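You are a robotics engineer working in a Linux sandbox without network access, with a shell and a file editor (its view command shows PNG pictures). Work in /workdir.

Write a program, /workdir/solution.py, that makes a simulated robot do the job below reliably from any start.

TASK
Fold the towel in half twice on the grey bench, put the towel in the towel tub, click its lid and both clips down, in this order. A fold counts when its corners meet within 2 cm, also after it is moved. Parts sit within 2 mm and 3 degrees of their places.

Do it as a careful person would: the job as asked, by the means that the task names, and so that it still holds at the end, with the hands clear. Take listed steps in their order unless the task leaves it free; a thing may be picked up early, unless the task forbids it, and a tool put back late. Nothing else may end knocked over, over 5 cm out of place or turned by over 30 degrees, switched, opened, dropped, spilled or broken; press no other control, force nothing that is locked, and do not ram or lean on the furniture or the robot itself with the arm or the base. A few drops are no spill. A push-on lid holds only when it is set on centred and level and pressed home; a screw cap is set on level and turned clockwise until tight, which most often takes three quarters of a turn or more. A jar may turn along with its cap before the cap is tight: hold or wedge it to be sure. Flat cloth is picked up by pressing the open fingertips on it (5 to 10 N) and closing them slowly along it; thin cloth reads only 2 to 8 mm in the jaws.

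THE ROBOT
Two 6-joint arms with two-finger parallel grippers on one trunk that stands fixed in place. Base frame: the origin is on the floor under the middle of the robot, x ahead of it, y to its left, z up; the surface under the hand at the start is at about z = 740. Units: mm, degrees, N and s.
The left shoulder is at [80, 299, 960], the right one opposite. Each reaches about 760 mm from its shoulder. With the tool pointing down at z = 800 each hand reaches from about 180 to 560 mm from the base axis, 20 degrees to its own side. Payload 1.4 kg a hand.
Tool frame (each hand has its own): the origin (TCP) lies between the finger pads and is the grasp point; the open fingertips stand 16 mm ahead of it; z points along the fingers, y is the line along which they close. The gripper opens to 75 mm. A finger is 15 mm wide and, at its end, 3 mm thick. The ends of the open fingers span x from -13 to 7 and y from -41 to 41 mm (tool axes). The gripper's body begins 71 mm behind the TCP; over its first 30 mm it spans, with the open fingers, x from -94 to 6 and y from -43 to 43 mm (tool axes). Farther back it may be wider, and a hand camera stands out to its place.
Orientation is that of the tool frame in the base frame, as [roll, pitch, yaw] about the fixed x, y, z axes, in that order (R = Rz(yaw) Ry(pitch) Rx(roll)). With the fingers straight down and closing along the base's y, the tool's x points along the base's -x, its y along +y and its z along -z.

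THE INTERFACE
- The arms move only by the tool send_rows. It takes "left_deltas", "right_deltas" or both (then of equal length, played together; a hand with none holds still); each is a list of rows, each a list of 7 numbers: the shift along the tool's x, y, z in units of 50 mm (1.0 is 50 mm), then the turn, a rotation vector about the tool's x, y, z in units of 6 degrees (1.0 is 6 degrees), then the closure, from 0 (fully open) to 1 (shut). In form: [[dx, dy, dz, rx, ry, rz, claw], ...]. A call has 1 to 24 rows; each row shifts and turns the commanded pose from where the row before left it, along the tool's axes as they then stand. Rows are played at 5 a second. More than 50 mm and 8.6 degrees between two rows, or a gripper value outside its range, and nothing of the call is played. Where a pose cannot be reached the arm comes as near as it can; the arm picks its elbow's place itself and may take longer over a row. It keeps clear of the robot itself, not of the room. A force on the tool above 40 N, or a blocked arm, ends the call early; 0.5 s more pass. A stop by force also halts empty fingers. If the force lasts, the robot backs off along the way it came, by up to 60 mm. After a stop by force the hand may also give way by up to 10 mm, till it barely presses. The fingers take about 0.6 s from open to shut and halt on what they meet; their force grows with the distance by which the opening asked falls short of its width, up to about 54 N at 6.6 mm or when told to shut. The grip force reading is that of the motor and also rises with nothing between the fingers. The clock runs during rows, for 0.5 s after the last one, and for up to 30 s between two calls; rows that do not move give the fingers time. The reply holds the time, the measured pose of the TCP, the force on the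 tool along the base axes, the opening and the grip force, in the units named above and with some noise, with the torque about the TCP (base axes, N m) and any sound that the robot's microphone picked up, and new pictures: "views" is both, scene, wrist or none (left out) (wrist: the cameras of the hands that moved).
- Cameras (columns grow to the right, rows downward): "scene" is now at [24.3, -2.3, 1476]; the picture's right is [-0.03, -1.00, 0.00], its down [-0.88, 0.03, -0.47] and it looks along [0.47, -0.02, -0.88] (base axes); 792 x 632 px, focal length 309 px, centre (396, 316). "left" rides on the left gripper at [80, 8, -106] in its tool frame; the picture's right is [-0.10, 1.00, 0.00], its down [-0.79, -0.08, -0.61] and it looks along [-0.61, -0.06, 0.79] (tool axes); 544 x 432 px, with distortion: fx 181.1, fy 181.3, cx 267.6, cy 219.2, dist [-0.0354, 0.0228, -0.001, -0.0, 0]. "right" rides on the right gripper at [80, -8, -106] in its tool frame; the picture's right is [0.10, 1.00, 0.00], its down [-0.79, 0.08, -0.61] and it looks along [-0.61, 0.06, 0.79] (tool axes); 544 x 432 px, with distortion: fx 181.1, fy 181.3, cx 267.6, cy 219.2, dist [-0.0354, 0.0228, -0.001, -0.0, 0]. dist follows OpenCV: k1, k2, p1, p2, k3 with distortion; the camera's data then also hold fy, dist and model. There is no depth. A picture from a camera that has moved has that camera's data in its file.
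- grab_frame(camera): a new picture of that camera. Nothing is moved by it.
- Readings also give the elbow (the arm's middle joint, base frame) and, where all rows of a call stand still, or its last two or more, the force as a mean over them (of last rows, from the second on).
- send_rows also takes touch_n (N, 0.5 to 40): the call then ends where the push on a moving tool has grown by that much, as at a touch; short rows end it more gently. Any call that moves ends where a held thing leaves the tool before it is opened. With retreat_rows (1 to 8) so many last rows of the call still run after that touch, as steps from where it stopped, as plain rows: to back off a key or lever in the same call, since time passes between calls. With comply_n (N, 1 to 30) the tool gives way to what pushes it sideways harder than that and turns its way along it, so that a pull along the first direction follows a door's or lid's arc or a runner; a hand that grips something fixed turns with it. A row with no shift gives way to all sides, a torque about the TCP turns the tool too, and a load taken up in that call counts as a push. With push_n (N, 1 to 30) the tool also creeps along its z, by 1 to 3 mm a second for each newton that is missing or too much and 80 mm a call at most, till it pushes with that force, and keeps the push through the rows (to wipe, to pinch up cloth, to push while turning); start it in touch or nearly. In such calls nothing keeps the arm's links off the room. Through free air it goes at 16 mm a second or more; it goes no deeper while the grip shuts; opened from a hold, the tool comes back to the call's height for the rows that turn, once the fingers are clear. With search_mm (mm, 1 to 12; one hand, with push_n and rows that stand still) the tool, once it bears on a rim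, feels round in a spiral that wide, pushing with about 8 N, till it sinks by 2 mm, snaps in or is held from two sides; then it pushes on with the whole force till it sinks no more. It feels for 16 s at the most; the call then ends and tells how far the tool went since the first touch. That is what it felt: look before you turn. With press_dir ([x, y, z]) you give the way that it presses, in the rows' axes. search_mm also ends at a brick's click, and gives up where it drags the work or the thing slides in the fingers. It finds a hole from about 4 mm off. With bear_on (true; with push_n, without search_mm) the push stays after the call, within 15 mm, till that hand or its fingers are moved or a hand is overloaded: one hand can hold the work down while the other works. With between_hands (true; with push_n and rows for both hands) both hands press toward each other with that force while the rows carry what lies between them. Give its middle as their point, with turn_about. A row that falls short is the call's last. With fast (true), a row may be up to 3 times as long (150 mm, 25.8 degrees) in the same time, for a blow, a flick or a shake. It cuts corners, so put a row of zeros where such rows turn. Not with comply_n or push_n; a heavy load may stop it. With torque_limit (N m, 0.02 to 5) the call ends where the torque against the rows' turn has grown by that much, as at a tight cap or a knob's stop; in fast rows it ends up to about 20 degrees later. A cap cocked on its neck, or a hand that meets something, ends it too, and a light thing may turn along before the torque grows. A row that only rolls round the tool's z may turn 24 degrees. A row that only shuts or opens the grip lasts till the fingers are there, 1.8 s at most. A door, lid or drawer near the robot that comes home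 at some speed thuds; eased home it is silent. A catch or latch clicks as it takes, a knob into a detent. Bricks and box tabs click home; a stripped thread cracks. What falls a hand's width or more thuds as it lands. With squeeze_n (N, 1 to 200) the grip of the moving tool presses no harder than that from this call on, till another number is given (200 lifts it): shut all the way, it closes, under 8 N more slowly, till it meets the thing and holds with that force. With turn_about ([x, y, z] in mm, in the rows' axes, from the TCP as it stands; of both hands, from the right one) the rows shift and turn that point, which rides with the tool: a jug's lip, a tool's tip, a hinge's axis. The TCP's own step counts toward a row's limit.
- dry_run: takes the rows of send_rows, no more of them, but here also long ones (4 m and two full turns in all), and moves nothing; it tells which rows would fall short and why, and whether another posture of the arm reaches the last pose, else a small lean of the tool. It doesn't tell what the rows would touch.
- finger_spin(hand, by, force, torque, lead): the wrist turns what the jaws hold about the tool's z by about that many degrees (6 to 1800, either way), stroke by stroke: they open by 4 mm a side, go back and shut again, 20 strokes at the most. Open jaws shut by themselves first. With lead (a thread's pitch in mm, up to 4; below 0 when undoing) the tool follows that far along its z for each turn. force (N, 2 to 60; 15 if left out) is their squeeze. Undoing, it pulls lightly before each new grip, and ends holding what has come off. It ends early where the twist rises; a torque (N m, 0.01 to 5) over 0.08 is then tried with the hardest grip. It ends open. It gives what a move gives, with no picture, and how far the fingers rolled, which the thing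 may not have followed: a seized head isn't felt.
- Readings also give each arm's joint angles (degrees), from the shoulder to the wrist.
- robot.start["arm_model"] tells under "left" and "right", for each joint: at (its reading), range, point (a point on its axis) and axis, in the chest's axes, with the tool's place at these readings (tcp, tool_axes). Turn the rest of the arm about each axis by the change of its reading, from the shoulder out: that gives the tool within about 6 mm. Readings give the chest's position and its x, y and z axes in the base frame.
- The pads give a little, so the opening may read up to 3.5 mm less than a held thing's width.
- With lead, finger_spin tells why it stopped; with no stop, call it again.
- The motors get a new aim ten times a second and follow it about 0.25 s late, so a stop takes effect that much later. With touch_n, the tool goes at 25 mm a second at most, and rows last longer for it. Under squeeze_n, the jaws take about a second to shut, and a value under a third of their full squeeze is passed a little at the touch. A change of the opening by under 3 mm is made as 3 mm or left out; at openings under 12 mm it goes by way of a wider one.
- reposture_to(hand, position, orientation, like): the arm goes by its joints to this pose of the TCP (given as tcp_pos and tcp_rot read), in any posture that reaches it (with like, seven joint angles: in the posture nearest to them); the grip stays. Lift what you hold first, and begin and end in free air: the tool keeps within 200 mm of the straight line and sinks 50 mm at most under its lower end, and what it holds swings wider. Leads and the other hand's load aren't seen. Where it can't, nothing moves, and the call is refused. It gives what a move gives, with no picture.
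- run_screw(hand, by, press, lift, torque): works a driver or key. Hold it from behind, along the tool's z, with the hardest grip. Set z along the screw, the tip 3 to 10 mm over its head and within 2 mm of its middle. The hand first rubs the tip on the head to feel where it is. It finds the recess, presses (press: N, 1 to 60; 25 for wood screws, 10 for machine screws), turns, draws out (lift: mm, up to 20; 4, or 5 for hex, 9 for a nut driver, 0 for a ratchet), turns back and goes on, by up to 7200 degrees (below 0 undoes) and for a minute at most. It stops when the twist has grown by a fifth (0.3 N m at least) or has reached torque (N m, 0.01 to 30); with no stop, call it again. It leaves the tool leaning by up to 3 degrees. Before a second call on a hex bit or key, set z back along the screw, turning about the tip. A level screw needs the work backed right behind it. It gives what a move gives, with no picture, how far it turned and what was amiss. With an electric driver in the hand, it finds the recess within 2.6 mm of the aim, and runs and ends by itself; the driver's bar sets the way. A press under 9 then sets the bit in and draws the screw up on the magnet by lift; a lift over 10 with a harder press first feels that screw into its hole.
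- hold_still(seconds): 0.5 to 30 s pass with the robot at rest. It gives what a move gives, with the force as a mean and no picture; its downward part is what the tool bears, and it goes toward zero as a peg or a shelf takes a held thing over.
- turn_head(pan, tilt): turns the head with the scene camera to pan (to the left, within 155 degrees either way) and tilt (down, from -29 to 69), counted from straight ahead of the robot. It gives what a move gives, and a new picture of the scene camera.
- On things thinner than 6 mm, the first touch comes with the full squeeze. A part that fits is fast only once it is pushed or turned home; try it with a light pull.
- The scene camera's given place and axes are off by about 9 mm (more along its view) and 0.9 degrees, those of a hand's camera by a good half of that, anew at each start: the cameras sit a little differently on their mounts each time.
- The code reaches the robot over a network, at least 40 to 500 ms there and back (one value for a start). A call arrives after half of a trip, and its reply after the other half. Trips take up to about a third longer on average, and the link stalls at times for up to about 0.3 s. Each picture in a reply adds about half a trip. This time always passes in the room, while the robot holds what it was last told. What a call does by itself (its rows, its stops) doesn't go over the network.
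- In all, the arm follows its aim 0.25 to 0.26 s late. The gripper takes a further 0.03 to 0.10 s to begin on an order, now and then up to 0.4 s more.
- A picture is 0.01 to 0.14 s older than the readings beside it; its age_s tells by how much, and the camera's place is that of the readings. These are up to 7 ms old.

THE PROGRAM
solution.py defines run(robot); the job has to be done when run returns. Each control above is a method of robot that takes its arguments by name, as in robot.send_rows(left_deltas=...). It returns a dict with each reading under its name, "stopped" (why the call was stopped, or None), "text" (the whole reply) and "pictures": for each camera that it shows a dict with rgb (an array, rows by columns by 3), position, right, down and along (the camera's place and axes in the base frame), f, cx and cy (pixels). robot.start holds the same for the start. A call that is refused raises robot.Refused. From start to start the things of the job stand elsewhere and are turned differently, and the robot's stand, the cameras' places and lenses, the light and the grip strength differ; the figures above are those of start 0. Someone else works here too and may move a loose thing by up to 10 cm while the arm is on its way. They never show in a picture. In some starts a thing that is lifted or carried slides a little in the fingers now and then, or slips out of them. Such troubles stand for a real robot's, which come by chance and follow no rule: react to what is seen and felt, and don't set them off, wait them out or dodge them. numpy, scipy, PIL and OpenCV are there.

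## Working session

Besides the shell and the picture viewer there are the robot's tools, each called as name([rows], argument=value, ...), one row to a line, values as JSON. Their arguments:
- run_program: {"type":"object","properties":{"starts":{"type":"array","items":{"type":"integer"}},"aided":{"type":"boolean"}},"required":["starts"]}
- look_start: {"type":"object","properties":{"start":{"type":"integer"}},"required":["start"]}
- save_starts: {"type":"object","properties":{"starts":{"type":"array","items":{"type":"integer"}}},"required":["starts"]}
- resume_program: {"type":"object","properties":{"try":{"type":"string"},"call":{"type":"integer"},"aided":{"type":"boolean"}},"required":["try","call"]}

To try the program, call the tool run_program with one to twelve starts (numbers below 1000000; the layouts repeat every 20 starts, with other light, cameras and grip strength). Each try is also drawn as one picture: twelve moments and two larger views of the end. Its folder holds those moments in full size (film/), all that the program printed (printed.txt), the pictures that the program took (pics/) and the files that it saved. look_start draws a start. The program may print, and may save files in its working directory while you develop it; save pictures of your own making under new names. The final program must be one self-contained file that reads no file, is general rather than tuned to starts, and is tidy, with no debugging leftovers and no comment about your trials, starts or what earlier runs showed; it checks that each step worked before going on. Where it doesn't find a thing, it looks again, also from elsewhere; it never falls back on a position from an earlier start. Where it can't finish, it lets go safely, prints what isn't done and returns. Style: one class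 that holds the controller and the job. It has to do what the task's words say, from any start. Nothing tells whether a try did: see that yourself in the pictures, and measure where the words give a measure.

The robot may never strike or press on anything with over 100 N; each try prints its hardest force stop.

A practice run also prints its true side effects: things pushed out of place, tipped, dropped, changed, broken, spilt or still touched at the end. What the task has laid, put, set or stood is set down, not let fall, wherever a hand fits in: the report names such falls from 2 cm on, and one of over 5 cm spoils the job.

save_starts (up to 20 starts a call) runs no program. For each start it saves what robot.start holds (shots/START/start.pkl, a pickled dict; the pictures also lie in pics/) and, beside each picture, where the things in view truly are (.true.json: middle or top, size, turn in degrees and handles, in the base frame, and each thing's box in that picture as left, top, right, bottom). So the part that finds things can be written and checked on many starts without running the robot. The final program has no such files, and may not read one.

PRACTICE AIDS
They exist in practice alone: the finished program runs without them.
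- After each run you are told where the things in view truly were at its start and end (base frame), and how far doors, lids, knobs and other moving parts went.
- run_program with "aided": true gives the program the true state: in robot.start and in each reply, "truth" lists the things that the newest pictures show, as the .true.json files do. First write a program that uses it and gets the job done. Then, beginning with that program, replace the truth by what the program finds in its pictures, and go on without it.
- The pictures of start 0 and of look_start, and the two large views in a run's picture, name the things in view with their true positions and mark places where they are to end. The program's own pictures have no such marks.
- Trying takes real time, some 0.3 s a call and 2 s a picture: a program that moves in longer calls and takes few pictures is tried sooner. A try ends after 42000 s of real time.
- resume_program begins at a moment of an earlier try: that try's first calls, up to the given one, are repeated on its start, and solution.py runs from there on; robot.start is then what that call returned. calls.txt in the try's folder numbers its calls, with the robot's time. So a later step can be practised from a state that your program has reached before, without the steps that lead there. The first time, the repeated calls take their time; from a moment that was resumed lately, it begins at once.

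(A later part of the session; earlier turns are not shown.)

```bash
cd /workdir/dev; cat core.py
```

```text
"""Fold the towel twice, put it in its tub, and close the tub's lid and both clips."""
import re

import cv2
import numpy as np
from scipy import ndimage
from scipy.linalg import block_diag
from scipy.spatial.transform import Rotation

HANDS = ("left", "right")
SIDE = {"left": 1, "right": -1}
X, Y, Z = np.eye(3)
DOWN = np.diag([-1.0, 1.0, -1.0])
NO_FORCE = np.zeros(3)

# The robot. Lengths are in mm, angles in degrees, forces in N.
JOINTS = [0, 1, 3, 4, 5, 6]
STIFFNESS = np.array([80, 80, 80, 10, 10, 10]) * 1000 * np.pi / 180
LEAST_BEND = (-180, -180, 22, -180, 10, -180)
TIP = 16.0
FULL_OPENING = 75.0
EMPTY = 0.8
NEAREST = 295.0
CAMERA_MOUNT = {"left": (79.53, 7.81, -105.61), "right": (79.56, -7.79, -106.62)}
# Edges of the left gripper that its camera sees: the jaw they ride on, and their ends (tool frame, open).
GRIPPER_EDGES = np.array([
    (-1, 6.4, -44.4, -10.8, 6.4, -62.2, -54.0), (-1, -8.0, -37.4, 12.0, -53.7, -39.9, -39.5),
    (-1, 6.2, -40.4, 12.9, 6.2, -43.7, -5.5), (-1, -1.9, -62.2, -62.0, -36.4, -62.4, -61.8),
    (1, 6.2, 43.0, -7.1, 6.0, 59.1, -45.8), (1, -4.9, 37.3, 15.6, -45.5, 39.3, -30.1),
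    (1, 6.1, 40.8, 11.7, 6.1, 44.4, -8.8), (1, 4.7, 61.7, -50.8, 4.2, 62.2, -64.6),
    (1, 6.9, 24.9, -64.0, 6.8, 6.5, -64.0), (0, -0.7, -17.9, -70.4, -0.9, 0.0, -70.4),
    (0, -22.7, -36.9, -85.7, -44.8, -36.9, -85.7), (0, -28.5, 36.8, -85.8, -70.0, 37.0, -85.6)])

# The things of the job.
BENCH = 740.0
BENCH_THICKNESS = 29.0
TOWEL = (295.0, 358.0)
LID_SIZE = (234.0, 218.0, 16.0)
LID_PROFILE = ((0, 2), (0, 10), (1, 12), (3, 13))
HANDLE_GRIP = 21.0
CLIP_PIVOT = (119.0, 10.0)
CLIP_END = (154.0, 35.0)
SEAT = 49.0
TUB_RIM = (223.0, 207.0, 11.5)
TUB_WALL = 3.0
TUB_HEIGHT = 58.0

# How the towel is handled.
TOWEL_REACH = 410.0
PINCH_INSET = 39.0
PINCH_OPENING = 40.0
PINCH_FORCE = 8.0
HEM_DEPTH = 42.0
HEM_FLAP = 30.0
BOTH_LAYERS = 3.0
FOLD_ROLL = 30.0
LAYER_CREEP = (1.3, 3.5)  # how the upper half shifts on the lower as the towel is laid in the tub
SLIDE_FORCE = 4.0
PACKET_LENGTH = 175.0
OVERHANG = 17.0
FOUR_LAYERS = (3.85, 7.5)
PACKET_GRIP = 60.0
PACKET_SQUEEZE = 8

# What is estimated from the pictures, with how far each figure may be off before any is seen.
ARM_DOUBT = (1.0, 1.5, 2.0, 2.0, 1.5, 2.5, 0.5, 0.5, 0.5, 0.5)
DOUBTS = {"scene": (10, 10, 14, 1, 1, 1), "left": ARM_DOUBT, "right": ARM_DOUBT,
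          "lid": (40, 40, 0.1, 0.05, 0.05, 8), "tub": (40, 40, 8)}
JOINT_PLAY = 0.2


def unit(v):
    v = np.asarray(v, float)
    return v / (np.linalg.norm(v, axis=-1, keepdims=True) + 1e-12)


def turned(vector):
    """The rotation matrix of a rotation vector in degrees."""
    return cv2.Rodrigues(np.radians(np.asarray(vector, float)))[0]


def turn_of(matrix):
    """The rotation vector, in degrees, of a rotation matrix."""
    return np.degrees(Rotation.from_matrix(matrix).as_rotvec())


def heading(v):
    return np.degrees(np.arctan2(v[1], v[0]))


def toward(angle):
    return np.array([np.cos(np.radians(angle)), np.sin(np.radians(angle)), 0.0])


def wrapped(angle, period):
    return (angle + period / 2) % period - period / 2


def facing(yaw=0.0, tilt=0.0, roll=0.0):
    """Fingers down, swung forward by tilt and to the left by roll, with the whole hand turned by yaw."""
    return turned(Z * yaw) @ turned(X * roll) @ turned(Y * -tilt) @ DOWN


def over(point, height):
    return np.array([point[0], point[1], BENCH + height])


def rounded_rectangle(length, width, radius, per_side=24):
    """Points round a rounded rectangle, and their outward normals."""
    points, normals = [], []
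    for k in range(4):
        a, b = (length, width) if k % 2 == 0 else (width, length)
        quarter = turned(Z * 90 * k)
        for t in np.linspace(-1, 1, per_side):
            points.append(quarter @ [a / 2, t * (b / 2 - radius), 0])
            normals.append(quarter @ X)
        for angle in (18, 36, 54, 72):
            points.append(quarter @ ([a / 2 - radius, b / 2 - radius, 0] + radius * toward(angle)))
            normals.append(quarter @ toward(angle))
    return np.array(points), np.array(normals)


def project(cam, points):
    local = (np.asarray(points, float) - cam["p"]) @ cam["R"]
    depth = np.maximum(local[..., 2], 1.0)
    x, y = local[..., 0] / depth, local[..., 1] / depth
    k1, k2, p1, p2, _ = cam["D"]
    r = x * x + y * y
    gain = 1 + k1 * r + k2 * r * r
    u = x * gain + 2 * p1 * x * y + p2 * (r + 2 * x * x)
    v = y * gain + p1 * (r + 2 * y * y) + 2 * p2 * x * y
    return np.stack([u, v], -1) * np.diag(cam["K"])[:2] + cam["K"][:2, 2]


def on_plane(cam, pixels, z):
    """Where the rays through these pixels meet the level plane at z."""
    flat = cv2.undistortPointsIter(np.asarray(pixels, float).reshape(-1, 1, 2), cam["K"], cam["D"],
                                   None, None, (3, 30, 1e-6)).reshape(-1, 2)
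    rays = np.c_[flat, np.ones(len(flat))] @ cam["R"].T
    return cam["p"] + rays * ((z - cam["p"][2]) / np.minimum(rays[:, 2], -0.01))[:, None]


def sample(image, pixels):
    if image.ndim == 3:
        return np.stack([sample(image[..., k], pixels) for k in range(3)], -1)
    return ndimage.map_coordinates(image, [pixels[..., 1], pixels[..., 0]], order=1, mode="nearest")


def in_picture(cam, pixels, margin=4):
    size = np.array(cam["image"].shape[1::-1])
    return ((pixels > margin) & (pixels < size - 1 - margin)).all(-1)


def white_balanced(rgb):
    """The picture with its grey parts made neutral and brought to a brightness of about 128."""
    image = rgb.astype(np.float32)
    some = image[::3, ::3].reshape(-1, 3)
    level = some.mean(1)
    grey = some[(level > 60) & (some.max(1) < 250) & (np.ptp(some, axis=1) < 0.25 * level)]
    if len(grey) < 100:
        return image
    cast = np.median(grey / grey.mean(1, keepdims=True), 0)
    return image / cast * np.float32(128 / np.median(grey))


def tint(colours, name):
    """How much of the named colour each pixel has; over 1 where it plainly has it."""
    r, g, b = np.moveaxis(colours + 4, -1, 0)
    if name == "green":
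        return np.minimum((g / r - 1) / 0.2, (g / b - 1) / 0.1)
    if name == "blue":
        return np.minimum(np.minimum((b / r - 1) / 0.4, (b / g - 1) / 0.2), (b - r) / 18)
    return np.minimum(np.minimum((g / b - 1) / 0.4, (g / r - 0.6) / 0.08), r / g)


def patches(view, colour):
    """The pixels round each sizeable patch of this colour, anticlockwise, the largest patch first."""
    mask = (tint(cv2.GaussianBlur(view["image"], (0, 0), 0.8), colour) > 1).astype(np.uint8)
    mask = cv2.morphologyEx(mask, cv2.MORPH_OPEN, np.ones((3, 3), np.uint8))
    found = sorted(cv2.findContours(mask, cv2.RETR_EXTERNAL, cv2.CHAIN_APPROX_NONE)[0], key=cv2.contourArea)[::-1]
    return [patch[:, 0] for patch in found if cv2.contourArea(patch) > max(150, cv2.contourArea(found[0]) / 12)]


def area(outline):
    return cv2.contourArea(np.float32(outline[:, :2]))


def extent(outline, origin, yaw, lane):
    """How far an outline reaches from the origin, backward and forward along yaw, within a lane this wide."""
    local = (outline - origin) @ turned(Z * yaw)
    inside = local[np.abs(local[:, 1]) < lane / 2, 0]
    return (inside.min(), inside.max()) if len(inside) else (np.nan, np.nan)


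def corners_of(outline, yaw):
    """The near right, far right, far left and near left corner of an outline, looking along yaw."""
    return outline[(outline @ np.transpose([toward(yaw + a) for a in (-135, -45, 45, 135)])).argmax(0)]


def peak(strength, offsets, border):
    """The offset of each row's highest value, between samples, and that value (0 where it is no peak)."""
    j = strength[:, border:-border].argmax(1) + border
    before, top, after = (strength[np.arange(len(j)), j + k] for k in (-1, 0, 1))
    shift = np.clip(0.5 * (before - after) / (before - 2 * top + after - 1e-9), -1, 1)
    return offsets[j] + shift * (offsets[1] - offsets[0]), top * (top >= np.maximum(before, after))


def across(cam, points, tangents):
    """The pixels of points on an outline that runs anticlockwise, and its outward normals in the picture."""
    pixels = project(cam, points)
    along = unit(project(cam, points + tangents) - pixels)
    return pixels, along[:, ::-1] * [-1, 1]


def colour_edges(cam, pixels, normals, reach, colour):
    """Where, along each normal, the colour gives way to the grey of bench, wall or tub."""
    offsets = np.arange(-reach - 3, reach + 3.1, 0.5)
    strips = sample(cam["image"], pixels[:, None] + normals[:, None] * offsets[:, None])
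    chroma = strips @ {"blue": (-1, 0, 1), "green": (-0.6, 1, -0.4), "yellow": (0.5, 0.5, -1)}[colour]
    offset, strength = peak(-ndimage.gaussian_filter1d(chroma, 1.6, axis=1, order=1), offsets, 6)
    found = pixels + normals * offset[:, None]
    inner, outer = sample(cam["image"], found - 3 * normals), sample(cam["image"], found + 3.5 * normals)
    grey = (np.ptp(outer, axis=1) < 0.2 * outer.mean(1)) & (outer.mean(1) > 60)
    return found, (strength > 0) & (tint(inner, colour) > 1) & grey & in_picture(cam, found)


def pale_rims(cam, pixels, normals, reach, widths):
    """Where, along each normal, a pale line of about this width in pixels stands out.

    Close by, one of its edges will do, since it merges with a brightly lit floor or bench behind it."""
    offsets = np.arange(-reach - 2, reach + 2.1, 0.5)
    grey = cv2.GaussianBlur(cam["image"].min(2), (0, 0), 0.6)

    def shades(offsets):
        return [sample(grey, pixels[:, None] + normals[:, None] * (offsets + k * (widths[:, None] / 2 + 1.5))[..., None])
                for k in (-1, 0, 1)]

    before, middle, after = shades(offsets)
    line, strength = peak(ndimage.gaussian_filter1d(middle - np.maximum(before, after), 1, axis=1), offsets, 4)
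    merged = np.maximum(before, after) > 0.9 * np.median(middle.max(1))
    edge, slope = peak(np.abs(ndimage.gaussian_filter1d(middle, 1, axis=1, order=1)) * merged, offsets, 2)
    before, _, after = shades(edge[:, None])
    found = pixels + normals * np.where(strength > 4, line, edge + np.sign(after - before)[:, 0] * (widths / 2 + 0.2))[:, None]
    return found, ((strength > 4) | (slope > 3) & (reach < 5)) & (sample(grey, found) > 90) & in_picture(cam, found)


def robust_step(misses, x, active, prior, information, tolerance):
    """One linearised, outlier-proof least-squares step; gives the new x, its information, and the misses."""
    r = misses(x)
    slopes = np.zeros((len(r), len(x)))
    for k in active:
        slopes[:, k] = (misses(x + 1e-3 * (np.arange(len(x)) == k)) - r) / 1e-3
    step = np.zeros(len(x))
    for width in tolerance * np.array([8, 4, 2, 1.5, 1, 1, 1]):
        weighted = slopes.T / (1 + ((r + slopes @ step) / width) ** 2) ** 2
        total = weighted @ slopes + information
        step = -np.linalg.solve(total, weighted @ r + information @ (x - prior))
    return x + step, total, r + slopes @ step


class TowelPacker:
    """The controller and the job. Poses are those of the fingertips, where they truly are."""

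    def __init__(self, robot):
        self.robot = robot
        self.reply = robot.start
        chest = np.array(robot.start["chest position"], float)
        self.arms = {}
        for hand in HANDS:
            model = robot.start["arm_model"][hand]
            axes = turned(turn_of(np.array(model["tool_axes"]).T))
            self.arms[hand] = dict(
                at=np.array(model["at"])[JOINTS], range=np.array(model["range"])[JOINTS],
                points=np.array(model["point"])[JOINTS] + chest, axes=unit(model["axis"])[JOINTS],
                tip=model["tcp"] + chest + TIP * axes[:, 2], R=axes)
        ends = np.cumsum([len(d) for d in DOUBTS.values()])
        self.slots = {name: np.arange(end - len(DOUBTS[name]), end) for name, end in zip(DOUBTS, ends)}
        self.state = np.zeros(ends[-1])
        self.covariance = np.diag(np.concatenate(list(DOUBTS.values())) ** 2.0)
        self.mounts, self.sent, self.aim = {}, {}, {}
        self.heard = ""
        self.tracing = self.bench = self.homes = self.grip = self.held = None
        self.sides, self.strip = {}, {}
        self.packet = self.drape = self.drape_tilt = None
        for hand in HANDS:
            self.take_over(hand, robot.start[hand + "_opening"])

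    # ---- Kinematics ----

    def forward(self, hand, q):
        """The fingertips' pose at these joint angles, with each joint's point and axis."""
        arm = self.arms[hand]
        R, shift, points, axes = np.eye(3), np.zeros(3), [], []
        for point, axis, angle in zip(arm["points"], arm["axes"], q - arm["at"]):
            points.append(R @ point + shift)
            axes.append(R @ axis)
            R = R @ turned(axis * angle)
            shift = points[-1] - R @ point
        return R @ arm["tip"] + shift, R @ arm["R"], np.array(points), np.array(axes)

    def inverse(self, hand, p, R, q):
        """The joint angles near q that give this pose, and by how much they miss it; the hand's lean gives way first."""
        low, high = np.maximum(self.arms[hand]["range"][:, 0] + 3, LEAST_BEND), self.arms[hand]["range"][:, 1] - 3
        for _ in range(40):
            now, axes_now, points, axes = self.forward(hand, q)
            miss = np.r_[p - now, 70 * np.radians(turn_of(R @ axes_now.T))]
            slopes = np.vstack([np.cross(axes, now - points).T, 70 * axes.T])
            for _ in range(2):
                step = np.degrees(np.linalg.solve(slopes.T @ slopes + 9 * np.eye(6), slopes.T @ miss))
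                slopes[:, ((q <= low) & (step < 0)) | ((q >= high) & (step > 0))] = 0
            if np.abs(step).max() < 0.005:
                break
            q = np.clip(q + step * min(1, 20 / np.abs(step).max()), low, high)
        return q, np.linalg.norm(miss)

    def read_pose(self, hand):
        R = Rotation.from_euler("xyz", self.reply[hand + "_tcp_rot"], degrees=True).as_matrix()
        return self.reply[hand + "_tcp_pos"] + TIP * R[:, 2], R

    def joints(self, hand):
        return self.inverse(hand, *self.read_pose(hand), np.array(self.reply[hand + "_joint angles"])[JOINTS])[0]

    def joint_errors(self, hand, q, state):
        """True joint angles less the read ones: an offset each, and a sag under the arm's weight."""
        tip, R, points, axes = self.forward(hand, q)
        levers = -np.cross(axes, tip - R @ [40, 0, 120] - points)[1:5, 2] / [300, 300, 100, 100]
        figures = state[self.slots[hand]]
        return figures[:6] + np.r_[0, figures[6:] * levers, 0]

    def pose(self, hand):
        q = self.joints(hand)
        return self.forward(hand, q + self.joint_errors(hand, q, self.state))[:2]

    # ---- Motion ----

    def take_over(self, hand, opening):
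        """Go on from where the hand is, as the robot does at the start and after a stop."""
        self.sent[hand] = self.read_pose(hand)
        p, R = self.pose(hand)
        self.aim[hand] = dict(p=p, R=R, opening=opening, force=NO_FORCE)

    def order(self, hand, aim, q):
        """The pose to ask for so that the soft arm stands at the aim and pushes with the aim's force."""
        q, _ = self.inverse(hand, aim["p"], aim["R"], q)
        tip, _, points, axes = self.forward(hand, q)
        wound = np.cross(axes, tip - points) @ aim["force"] / STIFFNESS
        return self.forward(hand, q - self.joint_errors(hand, q, self.state) + wound)[:2], q

    def move(self, step=30.0, turn=7.0, hold=0, squeeze=None, **paths):
        """Lead the named hands through their waypoints; what a waypoint leaves out stays.

        Gives False where a hand loses what it holds on the way, or presses too hard."""
        paths = {hand: path if isinstance(path, list) else [path] for hand, path in paths.items()}
        aims = [{hand: self.aim[hand] for hand in paths}]
        for k in range(max(map(len, paths.values()))):
            old = aims[-1]
            new = {hand: {**old[hand], **path[min(k, len(path) - 1)]} for hand, path in paths.items()}
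            turns = {hand: turn_of(new[hand]["R"] @ old[hand]["R"].T) for hand in paths}
            count = int(np.ceil(max(max(np.linalg.norm(new[h]["p"] - old[h]["p"]) / step,
                                        np.linalg.norm(new[h]["force"] - old[h]["force"]) / 2.0,
                                        np.linalg.norm(turns[h]) / turn, 1) for h in paths) - 1e-6))
            for t in np.arange(1, count + 1) / count:
                aims.append({h: {key: turned(turns[h] * t) @ value if key == "R" else value + (new[h][key] - value) * t
                                 for key, value in old[h].items()} for h in paths})
        aims = aims[1:] + aims[-1:] * hold
        while aims:
            played = self.play(aims[:24], dict(squeeze_n=squeeze) if squeeze else {})
            if "left the tool" in self.reply["text"]:
                if min(map(self.opening, paths)) < EMPTY:
                    return False
            elif self.reply["stopped"]:
                if any(aim["force"].any() for aim in aims[played - 1].values()):
                    return False
                raise RuntimeError(f"the arm was stopped: {self.reply['stopped']}")
            aims = aims[played:] or aims[-1:] * bool(self.reply["stopped"])
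        return True

    def play(self, aims, options):
        """Send one call's worth of aims. Gives how many of them were played."""
        rows = {}
        for hand in aims[0]:
            q, rows[hand + "_deltas"] = self.joints(hand), []
            p, R = self.sent[hand]
            for aim in aims:
                (to_p, to_R), q = self.order(hand, aim[hand], q)
                shift, turn = R.T @ (to_p - TIP * to_R[:, 2] - p) + TIP * Z, turn_of(R.T @ to_R)
                part = 1 / max(1, np.linalg.norm(shift) / 49.5, np.linalg.norm(turn) / 8.5)
                claw = np.clip(1 - aim[hand]["opening"] / FULL_OPENING, 0, 1)
                rows[hand + "_deltas"].append(np.r_[shift * part / 50, turn * part / 6, claw].tolist())
                tcp, R = p + R @ (shift * part - TIP * Z), R @ turned(turn * part)
                p = tcp + TIP * R[:, 2]
            self.sent[hand], self.aim[hand] = (p, R), aims[-1][hand]
        self.reply = self.robot.send_rows(**rows, **options)
        self.heard += " ".join(re.findall(r"heard.*", self.reply["text"]))
        cut = re.search(r"(?:stopped in|out of reach.*?) row (\d+)", self.reply["text"])
        if self.reply["stopped"]:
            self.sent = {hand: self.read_pose(hand) for hand in HANDS}
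        if cut or self.reply["stopped"]:
            for hand in aims[0]:
                self.take_over(hand, self.aim[hand]["opening"])
        return max(1, int(cut[1])) if cut else len(aims)

    def opening(self, hand):
        return self.reply[hand + "_opening"]

    def reaches(self, hand, p, R):
        q, miss = self.inverse(hand, p, R, np.array([0, 30, 80, 60, 90, 0.0]))
        return miss < 0.5 and q[2] > 34 and abs(q[3]) < 78 and 15 < q[4] < 165 and abs(q[5]) < 110

    def attitude(self, hand, points, yaw, tilt=0, roll=0):
        """The hand's axes, tilted as little more than asked as it takes to reach all these points."""
        for more in range(0, 60, 3):
            R = facing(yaw, tilt + more, roll)
            if all(self.reaches(hand, p, R) for p in points):
                return R
        raise RuntimeError(f"the {hand} hand cannot reach {np.round(points[0])}")

    def waypoint(self, hand, p, yaw, tilt=0, roll=0):
        return dict(p=p, R=self.attitude(hand, [p], yaw, tilt, roll), force=NO_FORCE)

    def travel(self, **goals):
        """Go to these waypoints over everything that stands on the bench, and come to rest."""
        paths = {}
        for hand, goal in goals.items():
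            start = self.aim[hand]["p"]
            level = max(start[2], goal["p"][2], BENCH + min(130, np.linalg.norm(goal["p"] - start)))
            paths[hand] = [dict(p=np.r_[start[:2], min(level, BENCH + 130)] if start[2] < BENCH + 130 else start),
                           {**goal, "p": np.r_[goal["p"][:2], min(level, goal["p"][2] + 70)]}, goal]
        self.move(45, 8, hold=2, **paths)

    def park(self, *hands):
        self.travel(**{hand: dict(p=np.array([260, 560 * SIDE[hand], 980.0]), R=facing(50 * SIDE[hand])) for hand in hands})

    def release(self, *hands, opening=FULL_OPENING, lift=80):
        """Stop pressing, open the jaws, and rise."""
        self.move(25, hold=1, **{hand: [dict(force=NO_FORCE), dict(opening=opening), {}, dict(p=self.aim[hand]["p"] + Z * lift)]
                                 for hand in hands})

    # ---- Cameras ----

    def view(self, name, picture=None):
        """A picture of the named camera, a new one unless it is given, with what is needed to place it."""
        picture = picture or self.robot.grab_frame(camera=name)["pictures"][name]
        K = np.array([[picture["f"], 0, picture["cx"]], [0, picture.get("fy", picture["f"]), picture["cy"]], [0, 0, 1]])
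        R = turned(turn_of(np.array([picture["right"], picture["down"], picture["along"]]).T))
        view = dict(name=name, K=K, D=np.array(picture.get("dist", [0] * 5), float), R=R,
                    p=np.array(picture["position"], float), image=white_balanced(picture["rgb"]))
        if name in HANDS:
            view.update(q=self.joints(name), play=np.zeros(6))
            if name not in self.mounts:
                self.find_mount(view)
        return view

    def camera(self, view, state=None):
        """The view, placed where its camera truly was."""
        state = np.r_[self.state, view.get("play", np.zeros(6))] if state is None else state
        name = view["name"]
        if name == "scene":
            error = state[self.slots[name]]
            return {**view, "p": view["p"] + view["R"] @ error[:3], "R": view["R"] @ turned(error[3:])}
        p, R = self.forward(name, view["q"] + self.joint_errors(name, view["q"], state) + state[-6:])[:2]
        return {**view, "p": p + R @ self.mounts[name][0], "R": R @ self.mounts[name][1]}

    def find_mount(self, view):
        """Find how a hand's camera sits on it from the edges of the gripper in its picture."""
        hand = view["name"]
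        R, p = self.read_pose(hand)[1].T @ view["R"], np.array(CAMERA_MOUNT[hand])
        jaws = GRIPPER_EDGES[:, :1] * Y * (self.reply[hand + "_opening"] - FULL_OPENING) / 2
        mirror = (1, 1, 1) if hand == "left" else (1, -1, 1)
        first, last = (GRIPPER_EDGES[:, 1:4] + jaws) * mirror, (GRIPPER_EDGES[:, 4:] + jaws) * mirror
        points, tangents = np.linspace(first, last, 7).reshape(-1, 3), np.tile(unit(last - first), (7, 1))
        image = np.sqrt(view["image"] * 255)

        def placed(x):
            return {**view, "p": p + x[:3], "R": turned(x[3:]) @ R}

        normals = across(placed(np.zeros(6)), points, tangents)[1]
        down, right = np.gradient(cv2.GaussianBlur(image, (0, 0), 1.5), axis=(0, 1))
        shifts = np.stack(np.meshgrid(*[np.arange(-14.4, 14.5, 1.2)] * 3), -1).reshape(-1, 3)
        pixels = np.rint(project(placed(np.zeros(6)), points - shifts[:, None])).astype(int)
        u, v = np.moveaxis(np.clip(pixels, 0, np.array(image.shape[1::-1]) - 1), -1, 0)
        contrast = np.linalg.norm(right[v, u] * normals[:, :1] + down[v, u] * normals[:, 1:], axis=-1)
        x = np.r_[shifts[np.minimum(contrast, 15).sum(1).argmax()], 0, 0, 0]
        for reach in (4, 3, 2, 1.5):
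            pixels, normals = across(placed(x), points, tangents)
            offsets = np.arange(-reach - 2, reach + 2.1, 0.5)
            strips = sample(image, pixels[:, None] + normals[:, None] * offsets[:, None])
            slope = np.linalg.norm(ndimage.gaussian_filter1d(strips, 1.6, axis=1, order=1), axis=-1)
            offset, strength = peak(slope, offsets, 4)
            x = robust_step(lambda x: (((project(placed(x), points) - pixels) * normals).sum(1) - offset)[strength > 3] * 2,
                            x, range(6), 0, np.diag(np.array([4, 4, 4, 0.35, 0.35, 0.35]) ** -2.0), reach)[0]
        self.mounts[hand] = (placed(x)["p"] - TIP * Z, placed(x)["R"])

    def outlines(self, view, colour, height):
        """The outlines of the patches of this colour, laid on the plane so high over the bench."""
        return [on_plane(self.camera(view), patch, BENCH + height) for patch in patches(view, colour)]

    # ---- The estimate of cameras, arms and things ----

    def suppose(self, name, value, doubt=None):
        """Forget what was known of a thing, and start again from a rough place."""
        slot = self.slots[name]
        self.state[slot] = value
        self.covariance[slot, :] = self.covariance[:, slot] = 0
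        self.covariance[slot, slot] = np.square(doubt or DOUBTS[name])

    def lid_pose(self, state=None):
        """The middle of the lid's underside, and its axes, of which x runs from clip to clip."""
        x, y, height, roll, pitch, yaw = (self.state if state is None else state)[self.slots["lid"]]
        return over((x, y), height), turned((roll, pitch, 0)) @ turned(Z * yaw)

    def lid_edges(self, cam, state, reach):
        ring, outward = rounded_rectangle(*LID_SIZE)
        rings = np.array([ring - outward * inset + Z * height for inset, height in LID_PROFILE])
        p, R = self.lid_pose(state)
        normals = across(cam, rings[0] @ R.T + p, np.cross(Z, outward) @ R.T)[1]
        outermost = (project(cam, rings @ R.T + p) * normals).sum(2).argmax(0)
        local = rings[outermost, np.arange(len(ring))]

        def model(state):
            p, R = self.lid_pose(state)
            return local @ R.T + p

        return model, normals, *colour_edges(cam, project(cam, model(state)), normals, reach, "blue"), 1.0

    def tub_pose(self, state=None):
        """The middle of the tub's rim, and its axes, of which x runs from catch to catch."""
        x, y, yaw = (self.state if state is None else state)[self.slots["tub"]]
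        return over((x, y), TUB_HEIGHT), turned(Z * yaw)

    def tub_edges(self, cam, state, reach):
        ring, outward = rounded_rectangle(*TUB_RIM)

        def model(state, local=ring):
            p, R = self.tub_pose(state)
            return local @ R.T + p

        pixels, normals = across(cam, model(state), np.cross(Z, outward) @ self.tub_pose(state)[1].T)
        widths = np.abs(((project(cam, model(state, ring + TUB_WALL * outward)) - pixels) * normals).sum(1))
        return model, normals, *pale_rims(cam, pixels, normals, reach, widths), 1.0

    def towel_edges(self, cam, state, reach):
        view, traced, normals = self.tracing

        def model(state, pixels=traced):
            return on_plane(self.camera(view, state), pixels, BENCH + 1.5)

        pixels, normals = across(cam, model(state), model(state, traced + normals[:, ::-1] * [1, -1]) - model(state))
        return model, normals, *colour_edges(cam, pixels, normals, reach, "green"), 3.0

    def refine(self, view, things, reaches, enough=0.2):
        """Fit the things' outlines to a picture. Where enough of one fits, learn from it and give that share, else 0."""
        prior = np.r_[self.state, np.zeros(6)]
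        information = block_diag(np.linalg.inv(self.covariance), np.eye(6) / JOINT_PLAY ** 2)
        active = np.concatenate([slot for name, slot in self.slots.items() if name in ("scene", view["name"], *things)]
                                + [len(self.state) + np.arange(6)])
        state = prior
        for reach in reaches:
            cam, parts = self.camera(view, state), []
            for name in things:
                model, normals, found, good, roughness = getattr(self, name + "_edges")(cam, state, reach)
                points = model(state)
                per_mm = np.linalg.norm([((project(cam, points + axis) - project(cam, points)) * normals).sum(1)
                                         for axis in (X, Y, Z)], axis=0)
                parts.append((model, good, found[good], (normals / np.hypot(1.0, roughness * per_mm)[:, None])[good]))

            def misses(state):
                cam = self.camera(view, state)
                return np.concatenate([((project(cam, model(state)[good]) - found) * scaled).sum(1)
                                       for model, good, found, scaled in parts])

            state, total, rest = robust_step(misses, state, active, prior, information, max(reach / 4, 0.8))
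        rests = np.split(rest, np.cumsum([part[1].sum() for part in parts]))
        share = max((np.abs(r) < 0.7).sum() / len(part[1]) for r, part in zip(rests, parts))
        if share < enough:
            return 0
        self.state, view["play"] = state[:-6], state[-6:]
        self.covariance = np.linalg.inv(total)[:-6, :-6]
        return share
```

```bash
cd /workdir/dev; sed -n 1,340p job.py
```

```text
    # ---- Finding things ----

    def find_lid(self, view, height=0.0):
        outlines = self.outlines(view, "blue", height + 10)
        if not outlines or not 0.6 < area(outlines[0]) / (LID_SIZE[0] * LID_SIZE[1]) < 1.4:
            return False
        centre, _, yaw = cv2.minAreaRect(np.float32(outlines[0][:, :2]))
        cam, yellow = self.camera(view), tint(view["image"], "yellow").clip(0, 1)
        clips = np.array([(side * x, y, 0) for side in (-1, 1) for x in range(110, 155, 4) for y in (-20, 0, 20)])
        yaw = max((yaw, yaw + 90), key=lambda a: sample(
            yellow, project(cam, clips @ turned(Z * a).T + over(centre, height + 12))).sum())
        self.suppose("lid", (*centre, height, 0, 0, yaw))
        return self.refine(view, ("lid",), (4, 2, 2))

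    def find_closed_lid(self, view):
        return self.find_lid(view, SEAT)

    def find_tub(self, view):
        """Find the white tub by its thin pale rim, with a darker wall below it."""
        cell, half = 2.5, 64
        grey = cv2.GaussianBlur(view["image"].min(2), (0, 0), 0.6)
        palest = np.clip((grey / cv2.dilate(grey + 1, np.ones((11, 11))) - 0.8) / 0.12, 0, 1) * (grey > 90)
        thin = np.clip(grey - cv2.GaussianBlur(grey, (0, 0), 1.6), 0, 8) * palest
        grid = np.stack(np.broadcast_arrays(*np.ogrid[150:1000:cell, -450:750:cell], BENCH + TUB_HEIGHT), -1)
        rim, wall = project(self.camera(view), [grid, grid - Z * 20])
        darker = 1 - sample(grey, wall) / (sample(grey, rim) + 1)
        plan = np.float32(sample(thin, rim) * np.clip(0.5 + 10 * darker, 0, 1))
        best, place = 1.2, None
        for yaw in np.arange(-45, 135, 2.0):
            ring = (rounded_rectangle(*TUB_RIM)[0] @ turned(Z * yaw).T)[:, 1::-1] / cell + half
            shape = cv2.polylines(np.zeros((2 * half + 1,) * 2, np.uint8), [np.int32(ring * 16)], True, 255, 1, cv2.LINE_AA, 4)
            shape = shape.astype(np.float32) / float(shape.sum())
            _, score, _, (j, i) = cv2.minMaxLoc(cv2.filter2D(plan, -1, shape - cv2.GaussianBlur(shape, (0, 0), 3)))
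            if score > best:
                best, place = score, np.r_[grid[i, j, :2], yaw]
        if place is None:
            return False
        self.suppose("tub", place)
        return self.refine(view, ("tub",), (3, 2, 1.5), 0.45)

    def find_towel(self, view):
        """Keep the towel's outline in this picture, also as a landmark for the hands' cameras."""
        found = patches(view, "green")
        if not found:
            return False
        outline = ndimage.gaussian_filter1d(found[0].astype(float), 3, axis=0, mode="wrap")
        chosen = np.linspace(1, len(outline) - 2, 90).astype(int)
        normals = unit(outline[chosen + 1] - outline[chosen - 1])[:, ::-1] * [-1, 1]
        pixels, good = colour_edges(view, outline[chosen], normals, 2, "green")
        self.tracing = view, pixels[good], normals[good]
        return good.sum() > 10

    def look_for(self, *things):
        """Find these things with the head's camera, turning the head where one is not seen."""
        ahead = np.array(self.robot.start["head pan, tilt"], float)
        for k, turn in enumerate(((0, 0), (20, -8), (-20, -8), (0, 6), (0, -16))):
            if k:
                pan, tilt = np.clip(ahead + turn, (-150, 0), (150, 68)).tolist()
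                self.reply = self.robot.turn_head(pan=pan, tilt=tilt)
            view = self.view("scene")
            things = [name for name in things if not getattr(self, "find_" + name)(view)]
            if not things:
                return
        raise RuntimeError("cannot find the " + " or the ".join(things))

    def find_bench_end(self, view, near):
        """Find the bench's right end, to the right of a point on its top, as the line where the picture turns dark."""
        cam, offsets = self.camera(view), np.arange(-10, 180.0)
        shade = np.log(cv2.GaussianBlur(view["image"].min(2), (0, 0), 0.7) + 10)
        best, bench = 0.05, None
        for yaw in np.arange(-10, 10.1, 0.25):
            grid = near + np.linspace(-140, 140, 29)[:, None, None] * toward(yaw) + offsets[:, None] * toward(yaw - 90)
            drop = -ndimage.gaussian_filter1d(sample(shade, project(cam, grid)), 1.2, axis=1, order=1)
            (offset,), (strength,) = peak(np.sort(drop, 0)[:20].mean(0, keepdims=True), offsets, 3)
            if strength > best:
                beyond = max(0, (cam["p"] - near) @ toward(yaw - 90) - offset)
                side_face = beyond * BENCH_THICKNESS / (cam["p"][2] - BENCH)
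                best, bench = strength, (near + toward(yaw - 90) * (offset - side_face), yaw)
        self.bench = bench or self.bench
        return self.bench is not None

    def spot(self, x, inset, height=0.0):
        """The point so far ahead of the robot and so far in from the bench's right end."""
        end, yaw = self.bench
        return over(end + toward(yaw) * (x - end[0]) + toward(yaw + 90) * inset, height)

    def place_of(self, points):
        """The reverse of spot."""
        end, yaw = self.bench
        return (points - end) @ turned(Z * yaw) + X * end[0]

    def near_limit(self):
        """How near to the robot the fingertips may work; the bench reaches at least as near as the lid does."""
        return max(NEAREST, self.homes["lid"][0][0] - LID_SIZE[1] / 2)

    def lid_outline(self):
        """The places on the bench of the corners of the lid and of its open clips."""
        lid, R = self.lid_pose()
        corners = [(a * x, b * y, 0) for a in (-1, 1) for b in (-1, 1) for x, y in (CLIP_END, np.array(LID_SIZE[:2]) / 2)]
        return self.place_of(corners @ R.T + lid)

    def tub_lie(self):
        """The heading of the tub's length; and 1 where that runs across, or -1 where it runs away from the robot."""
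        lengthwise = wrapped(heading(self.tub_pose()[1][:, 0]) - 45, 180) + 45
        return lengthwise, 1 if lengthwise > 45 else -1

    def see_towel(self, view, height=2.0):
        """All of the towel's outline that a picture shows; the fingertips' place where it shows none."""
        return np.concatenate(self.outlines(view, "green", height) or [[over(view["p"], height)]])

    def see_side(self, view, height=2.0):
        """The two corners of the towel on the camera's side of a hand, first the one toward the hand's y."""
        return corners_of(self.see_towel(view, height), heading(self.pose(view["name"])[1][:, 0]))[1:3]

    def towel_end(self, view, near, outward):
        """The middle of the once folded towel's end that faces the heading `outward`; it must be straight and half as wide."""
        outline = self.see_towel(view)
        end = near + toward(outward) * extent(outline, near, outward, 100)[1]
        low, high = extent(outline, end - toward(outward) * 45, outward + 90, 40)
        end = over(end + toward(outward + 90) * (low + high) / 2, 1)
        ragged = np.ptp([extent(outline, end + toward(outward + 90) * k, outward, 10)[1] for k in range(-50, 51, 10)])
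        if not (abs(high - low - TOWEL[0] / 2) < 25 and ragged < 18):
            raise RuntimeError("the halves of the towel do not lie on each other")
        return end

    def survey(self):
        """Find everything, and learn how the cameras and the arms are off from seeing it three ways."""
        first_views = [self.view(hand, self.robot.start["pictures"][hand]) for hand in HANDS]
        self.park(*HANDS)
        self.look_for("lid", "tub", "towel")
        for view in first_views:
            self.refine(view, ("lid", "towel"), (40, 25, 15, 8, 4, 2), 0.1)
        self.homes = dict(lid=self.lid_pose(), tub=self.tub_pose())

    # ---- The towel ----

    def press(self, **points):
        """Press the open fingertips on the cloth at these points."""
        self.move(15, **{hand: [dict(force=NO_FORCE), dict(p=over(self.aim[hand]["p"], 13)), dict(p=p + Z * 12),
                                dict(p=p + Z * 5), dict(p=p), dict(force=-Z * PINCH_FORCE)] for hand, p in points.items()})

    def pinch(self, *hands):
        """Close the pressing fingertips in small steps, and from rest at the last, so that the cloth is not jerked."""
        widest = self.aim[hands[0]]["opening"]
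        steps = np.linspace(widest, 0, int(widest / 3.3), endpoint=False)[1:]
        self.move(**{hand: [dict(p=self.aim[hand]["p"] + Z * 0.6 * (1 - k % 2), opening=opening)
                            for k, opening in enumerate([*steps, steps[-1], steps[-1], 0])] for hand in hands})

    def pinch_place(self, hand):
        """Where on the towel's midline this hand pinches, and the midline's heading from there."""
        middle = self.sides[hand].mean(0)
        inward = heading(np.mean(list(self.sides.values()), (0, 1)) - middle)
        return over(middle + toward(inward) * PINCH_INSET, 1), inward

    def hover(self, **rolls):
        """Bring these hands over their sides of the towel, so rolled. Gives their views."""
        goals = {}
        for hand, roll in rolls.items():
            p, inward = self.pinch_place(hand)
            goals[hand] = dict(self.waypoint(hand, p + Z * 50, inward, 0, roll), opening=PINCH_OPENING)
        self.travel(**goals)
        return {hand: self.view(hand) for hand in rolls}

    def see_sides(self, **rolls):
        self.sides.update({hand: self.see_side(view) for hand, view in self.hover(**rolls).items()})

    def approach_towel(self):
        """Bring the hands over the open towel, set their cameras by its outline, and find the bench's end."""
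        for _ in range(3):
            corners = corners_of(self.see_towel(self.tracing[0]), 0)
            self.sides = {"right": corners[:2], "left": corners[2:]}
            if area(corners) > 0.75 * TOWEL[0] * TOWEL[1]:
                views = self.hover(left=0, right=0)
                if all(self.refine(view, ("towel",), (25, 15, 8, 4, 2), 0.15) for view in views.values()):
                    self.sides = {hand: self.see_side(view) for hand, view in views.items()}
                    if self.find_bench_end(views["right"], over(self.sides["right"].mean(0), 0)):
                        return
            self.park(*HANDS)
            self.look_for("towel")
        raise RuntimeError("the towel does not lie open near the bench's end")

    def slack(self, hand):
        """How much of the towel's side lies in wrinkles."""
        return TOWEL[0] - np.linalg.norm(np.subtract(*self.sides[hand]))

    def drag_towel(self, hand, p, shift):
        """Drag the open towel under the fingertips from p by this shift, while the other hand makes room."""
        place, inward = self.pinch_place(hand)
        above = place + Z * 70
        R = self.attitude(hand, [above, p + Z * 70, p + shift + Z * 30], inward + 90 * SIDE[hand])
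        paths = {other: dict(p=self.aim[other]["p"] + (-30, 140 * SIDE[other], 60)) for other in HANDS}
        paths[hand] = [dict(p=above, R=R, opening=FULL_OPENING), dict(p=p + Z * 70)]
        self.move(40, 8, hold=1, **paths)
        self.move(12, **{hand: [dict(p=p + Z * 10), dict(p=p), dict(force=-Z * 3), dict(force=unit(shift) * 2.5 - Z * 3),
                                dict(p=p + shift), dict(force=NO_FORCE), dict(p=p + shift + Z * 30)]})
        self.move(40, **{hand: dict(p=above)})

    def draw_near(self):
        """Drag the towel by its near hem where it lies too far off."""
        near, far = np.mean([self.sides["right"], self.sides["left"][::-1]], 0)
        p = over(near + unit(far - near) * 25, 1)
        stroke = min((near[0] + far[0]) / 2 - TOWEL_REACH, p[0] - self.near_limit())
        if stroke > 30:
            self.drag_towel("right", p - Y * 20, -X * stroke)
            self.sides = {hand: side - X * (stroke - 12) for hand, side in self.sides.items()}
            self.see_sides(left=0, right=0)

    def can_drag(self, hand, p):
        """Whether the hand reaches this point on the bench, with the arm clear of the robot's trunk."""
        swing = heading(p - self.arms[hand]["points"][0])
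        return p[0] > NEAREST - 5 and abs(swing) < 58 and self.reaches(hand, p + Z * 70, facing(0, 40))

    def smooth(self, side):
        """Draw the wrinkles out of one side of the towel by dragging its far or its near hem outward."""
        (middle, inward), slack = self.pinch_place(side), self.slack(side)
        ahead, middle = toward(inward + 90 * SIDE[side]), middle + toward(inward) * 70
        for hand in sorted(HANDS, key=lambda hand: hand != side):
            for outward in (ahead, -ahead) if middle[0] < TOWEL_REACH + 20 else (-ahead, ahead):
                p, shift = middle + outward * ((TOWEL[0] - slack) / 2 - 25), outward * min(slack + 18, 50)
                if self.can_drag(hand, p + shift):
                    self.drag_towel(hand, p, shift)
                    self.sides[side] += outward * 20
                    return
        raise RuntimeError(f"cannot reach the hems to smooth the towel's {side} side")

    def see_pinch(self, hand):
        """How far the towel's side reaches from the pressing fingertips, along and against the hand's y;
        and how deep a notch it has there."""
        (tip, R), view = self.pose(hand), self.view(hand)
        height = tip[2] - BENCH - 1
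        corners = self.sides[hand] = self.see_side(view, height)
        along, outward, outline = unit(corners[0] - corners[1]), heading(R[:, 0]), self.see_towel(view, height)
        margin = np.fmin.reduce([extent(outline, tip + along * k, outward, 4)[1] for k in range(-20, 21, 2)])
        return *np.abs((corners - tip) @ along), (corners.mean(0) - tip) @ toward(outward) - margin

    def press_midline(self):
        """Press the fingertips on the towel's midline, and set them down anew where they are seen to be off it."""
        points = {hand: self.pinch_place(hand)[0] for hand in HANDS}
        for _ in range(3):
            if points:
                self.press(**points)
                seen = {hand: self.see_pinch(hand) for hand in points}
                points = {hand: over(points[hand] + self.aim[hand]["R"][:, 1] * np.clip((a - b) / 2, -20, 20), 1)
                          for hand, (a, b, _) in seen.items() if abs(a - b) > 5 and abs(a + b - TOWEL[0]) < 35}

    def pinch_midline(self):
        """Pinch up the towel half way along its left and its right side, in pleats that run straight to the hem.

        A hand that gathers too much of one half has dragged it with the lower fingertip: it is rolled the other way."""
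        rolls = dict.fromkeys(HANDS, 0.0)
        for _ in range(8):
            for _ in range(3):
                side = max(HANDS, key=self.slack)
                if self.slack(side) > 9:
                    self.smooth(side)
                    self.see_sides(**rolls)
            self.press_midline()
            self.pinch(*HANDS)
            neat = True
            for hand in HANDS:
                shortest = TOWEL[0] - self.slack(hand) - PINCH_OPENING + 2
                a, b, notch = self.see_pinch(hand)
                if self.opening(hand) < EMPTY or a + b < shortest or abs(a - b) > 11 or notch > 19:
                    rolls[hand], neat = rolls[hand] / 2 - 1.5 * np.sign(a - b), False
            if neat:
                return
            self.release(*HANDS, opening=55, lift=50)
            self.see_sides(**rolls)
        raise RuntimeError("cannot pinch up the middle of the towel")

    def first_fold(self):
        """Lift the towel by its midline, so that its halves hang together, and lay it down as a strip."""
        self.approach_towel()
        self.draw_near()
        self.pinch_midline()
        tips = {hand: self.place_of(self.pose(hand)[0]) for hand in HANDS}
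        insets = {"right": PINCH_INSET + np.clip(self.lid_outline()[:, 1].min() - TOWEL[1] - 7, -15, 3)}
        insets["left"] = insets["right"] + np.linalg.norm(tips["left"] - tips["right"])
        start = self.near_limit()

        def at(hand, x, height, inset=None):
            p = self.spot(x, insets[hand] if inset is None else inset, height)
            return self.waypoint(hand, p, self.bench[1] - 90 * SIDE[hand])

        self.move(20, hold=1, **{hand: [dict(force=NO_FORCE), at(hand, x, 90, inset), at(hand, x - 25, 150, inset),
                                        at(hand, start, 155)] for hand, (x, inset, _) in tips.items()})
        self.move(14, **{hand: [at(hand, start + x, height) for x, height in ((15, 133), (65, 108), (163, 10), (173, 8))]
                         for hand in HANDS})
        self.move(15, hold=1, **{hand: [dict(opening=30), {}, at(hand, start + 203, 14), at(hand, start + 203, 60)]
                                 for hand in HANDS})
        for hand in HANDS:
            near = self.spot(start + 110, insets[hand])
            self.strip[hand] = self.towel_end(self.view(hand), near, self.bench[1] + 90 * SIDE[hand])

    def pinch_hem(self, yaw, depth):
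        """Pinch the strip so far in from its left end. Gives where the fingertips then are."""
        ahead, left, opening = toward(yaw), toward(yaw + 90), depth + 9
        p = self.strip["left"] - left * (depth - opening / 2)
        self.travel(right=dict(self.waypoint("right", p + Z * 50, yaw), opening=opening))
        outline = self.see_towel(self.view("right"))
        p = p + left * (extent(outline, p, yaw + 90, 60)[1] - depth + opening / 2)
        p = p + ahead * (extent(outline, p - left * 10, yaw, 30)[0] + TOWEL[0] / 4)
        if np.isnan(p).any():
            raise RuntimeError("cannot see the left end of the folded towel")
        self.press(right=p)
        self.pinch("right")
        return over(self.pose("right")[0], 0)

    def second_fold(self):
        """Take both layers at the strip's left end, lay them on its right end, and brush their hem flat."""
        yaw = heading(self.strip["left"] - self.strip["right"]) - 90
        ahead, left = toward(yaw), toward(yaw + 90)

        def arc(start, end, *angles):
            height = 0.4 * np.linalg.norm(end - start)
            return [self.waypoint("right", (start + end + (start - end) * toward(angle)[0]) / 2
                                  + Z * (11 + height * toward(angle)[1]), yaw, 0, FOLD_ROLL * angle / 180) for angle in angles]

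        self.travel(left=dict(p=np.array([300, 330, 920.0]), R=facing(0, 15), opening=FULL_OPENING))
        for deeper in (0, 2, 5, 2):
            p, flap = self.pinch_hem(yaw, HEM_DEPTH + deeper), HEM_FLAP + deeper
            goal = p - left * (TOWEL[1] - 2 * flap - 20)
            if self.opening("right") > BOTH_LAYERS:
                self.move(18, hold=1, right=[dict(force=NO_FORCE), *arc(p, goal, 15, 40, 65, 90, 115)])
                if self.opening("right") > BOTH_LAYERS:
                    break
                self.move(18, right=arc(p, goal, 90, 65, 40, 15, 0))
            self.move(12, right=[dict(force=NO_FORCE), dict(p=p + Z * 10, opening=36), {}, dict(p=p + left * 20 + Z * 25)])
        else:
            raise RuntimeError("cannot take up both layers of the towel")
        corner = corners_of(self.see_towel(self.view("right"), 0), yaw)[0]
        creep = self.tub_lie()[1] * np.dot(LAYER_CREEP, (ahead, left))
        goal = over(corner + ahead * (TOWEL[0] / 4 - 2.5) + left * (flap + 13.5) - creep, 0)
        past = goal - left * (flap + 28)
        self.move(12, right=arc(p, goal, 140, 160, 180))
        self.move(12, right=[dict(opening=36), {}, {}, dict(p=past + Z * 16), dict(p=past + Z * 70)])
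        self.packet = self.place_of(goal + left * (TOWEL[1] / 4 - flap))[:2, None] + np.outer(TOWEL, (-0.25, 0.25))
        self.see_packet()
```

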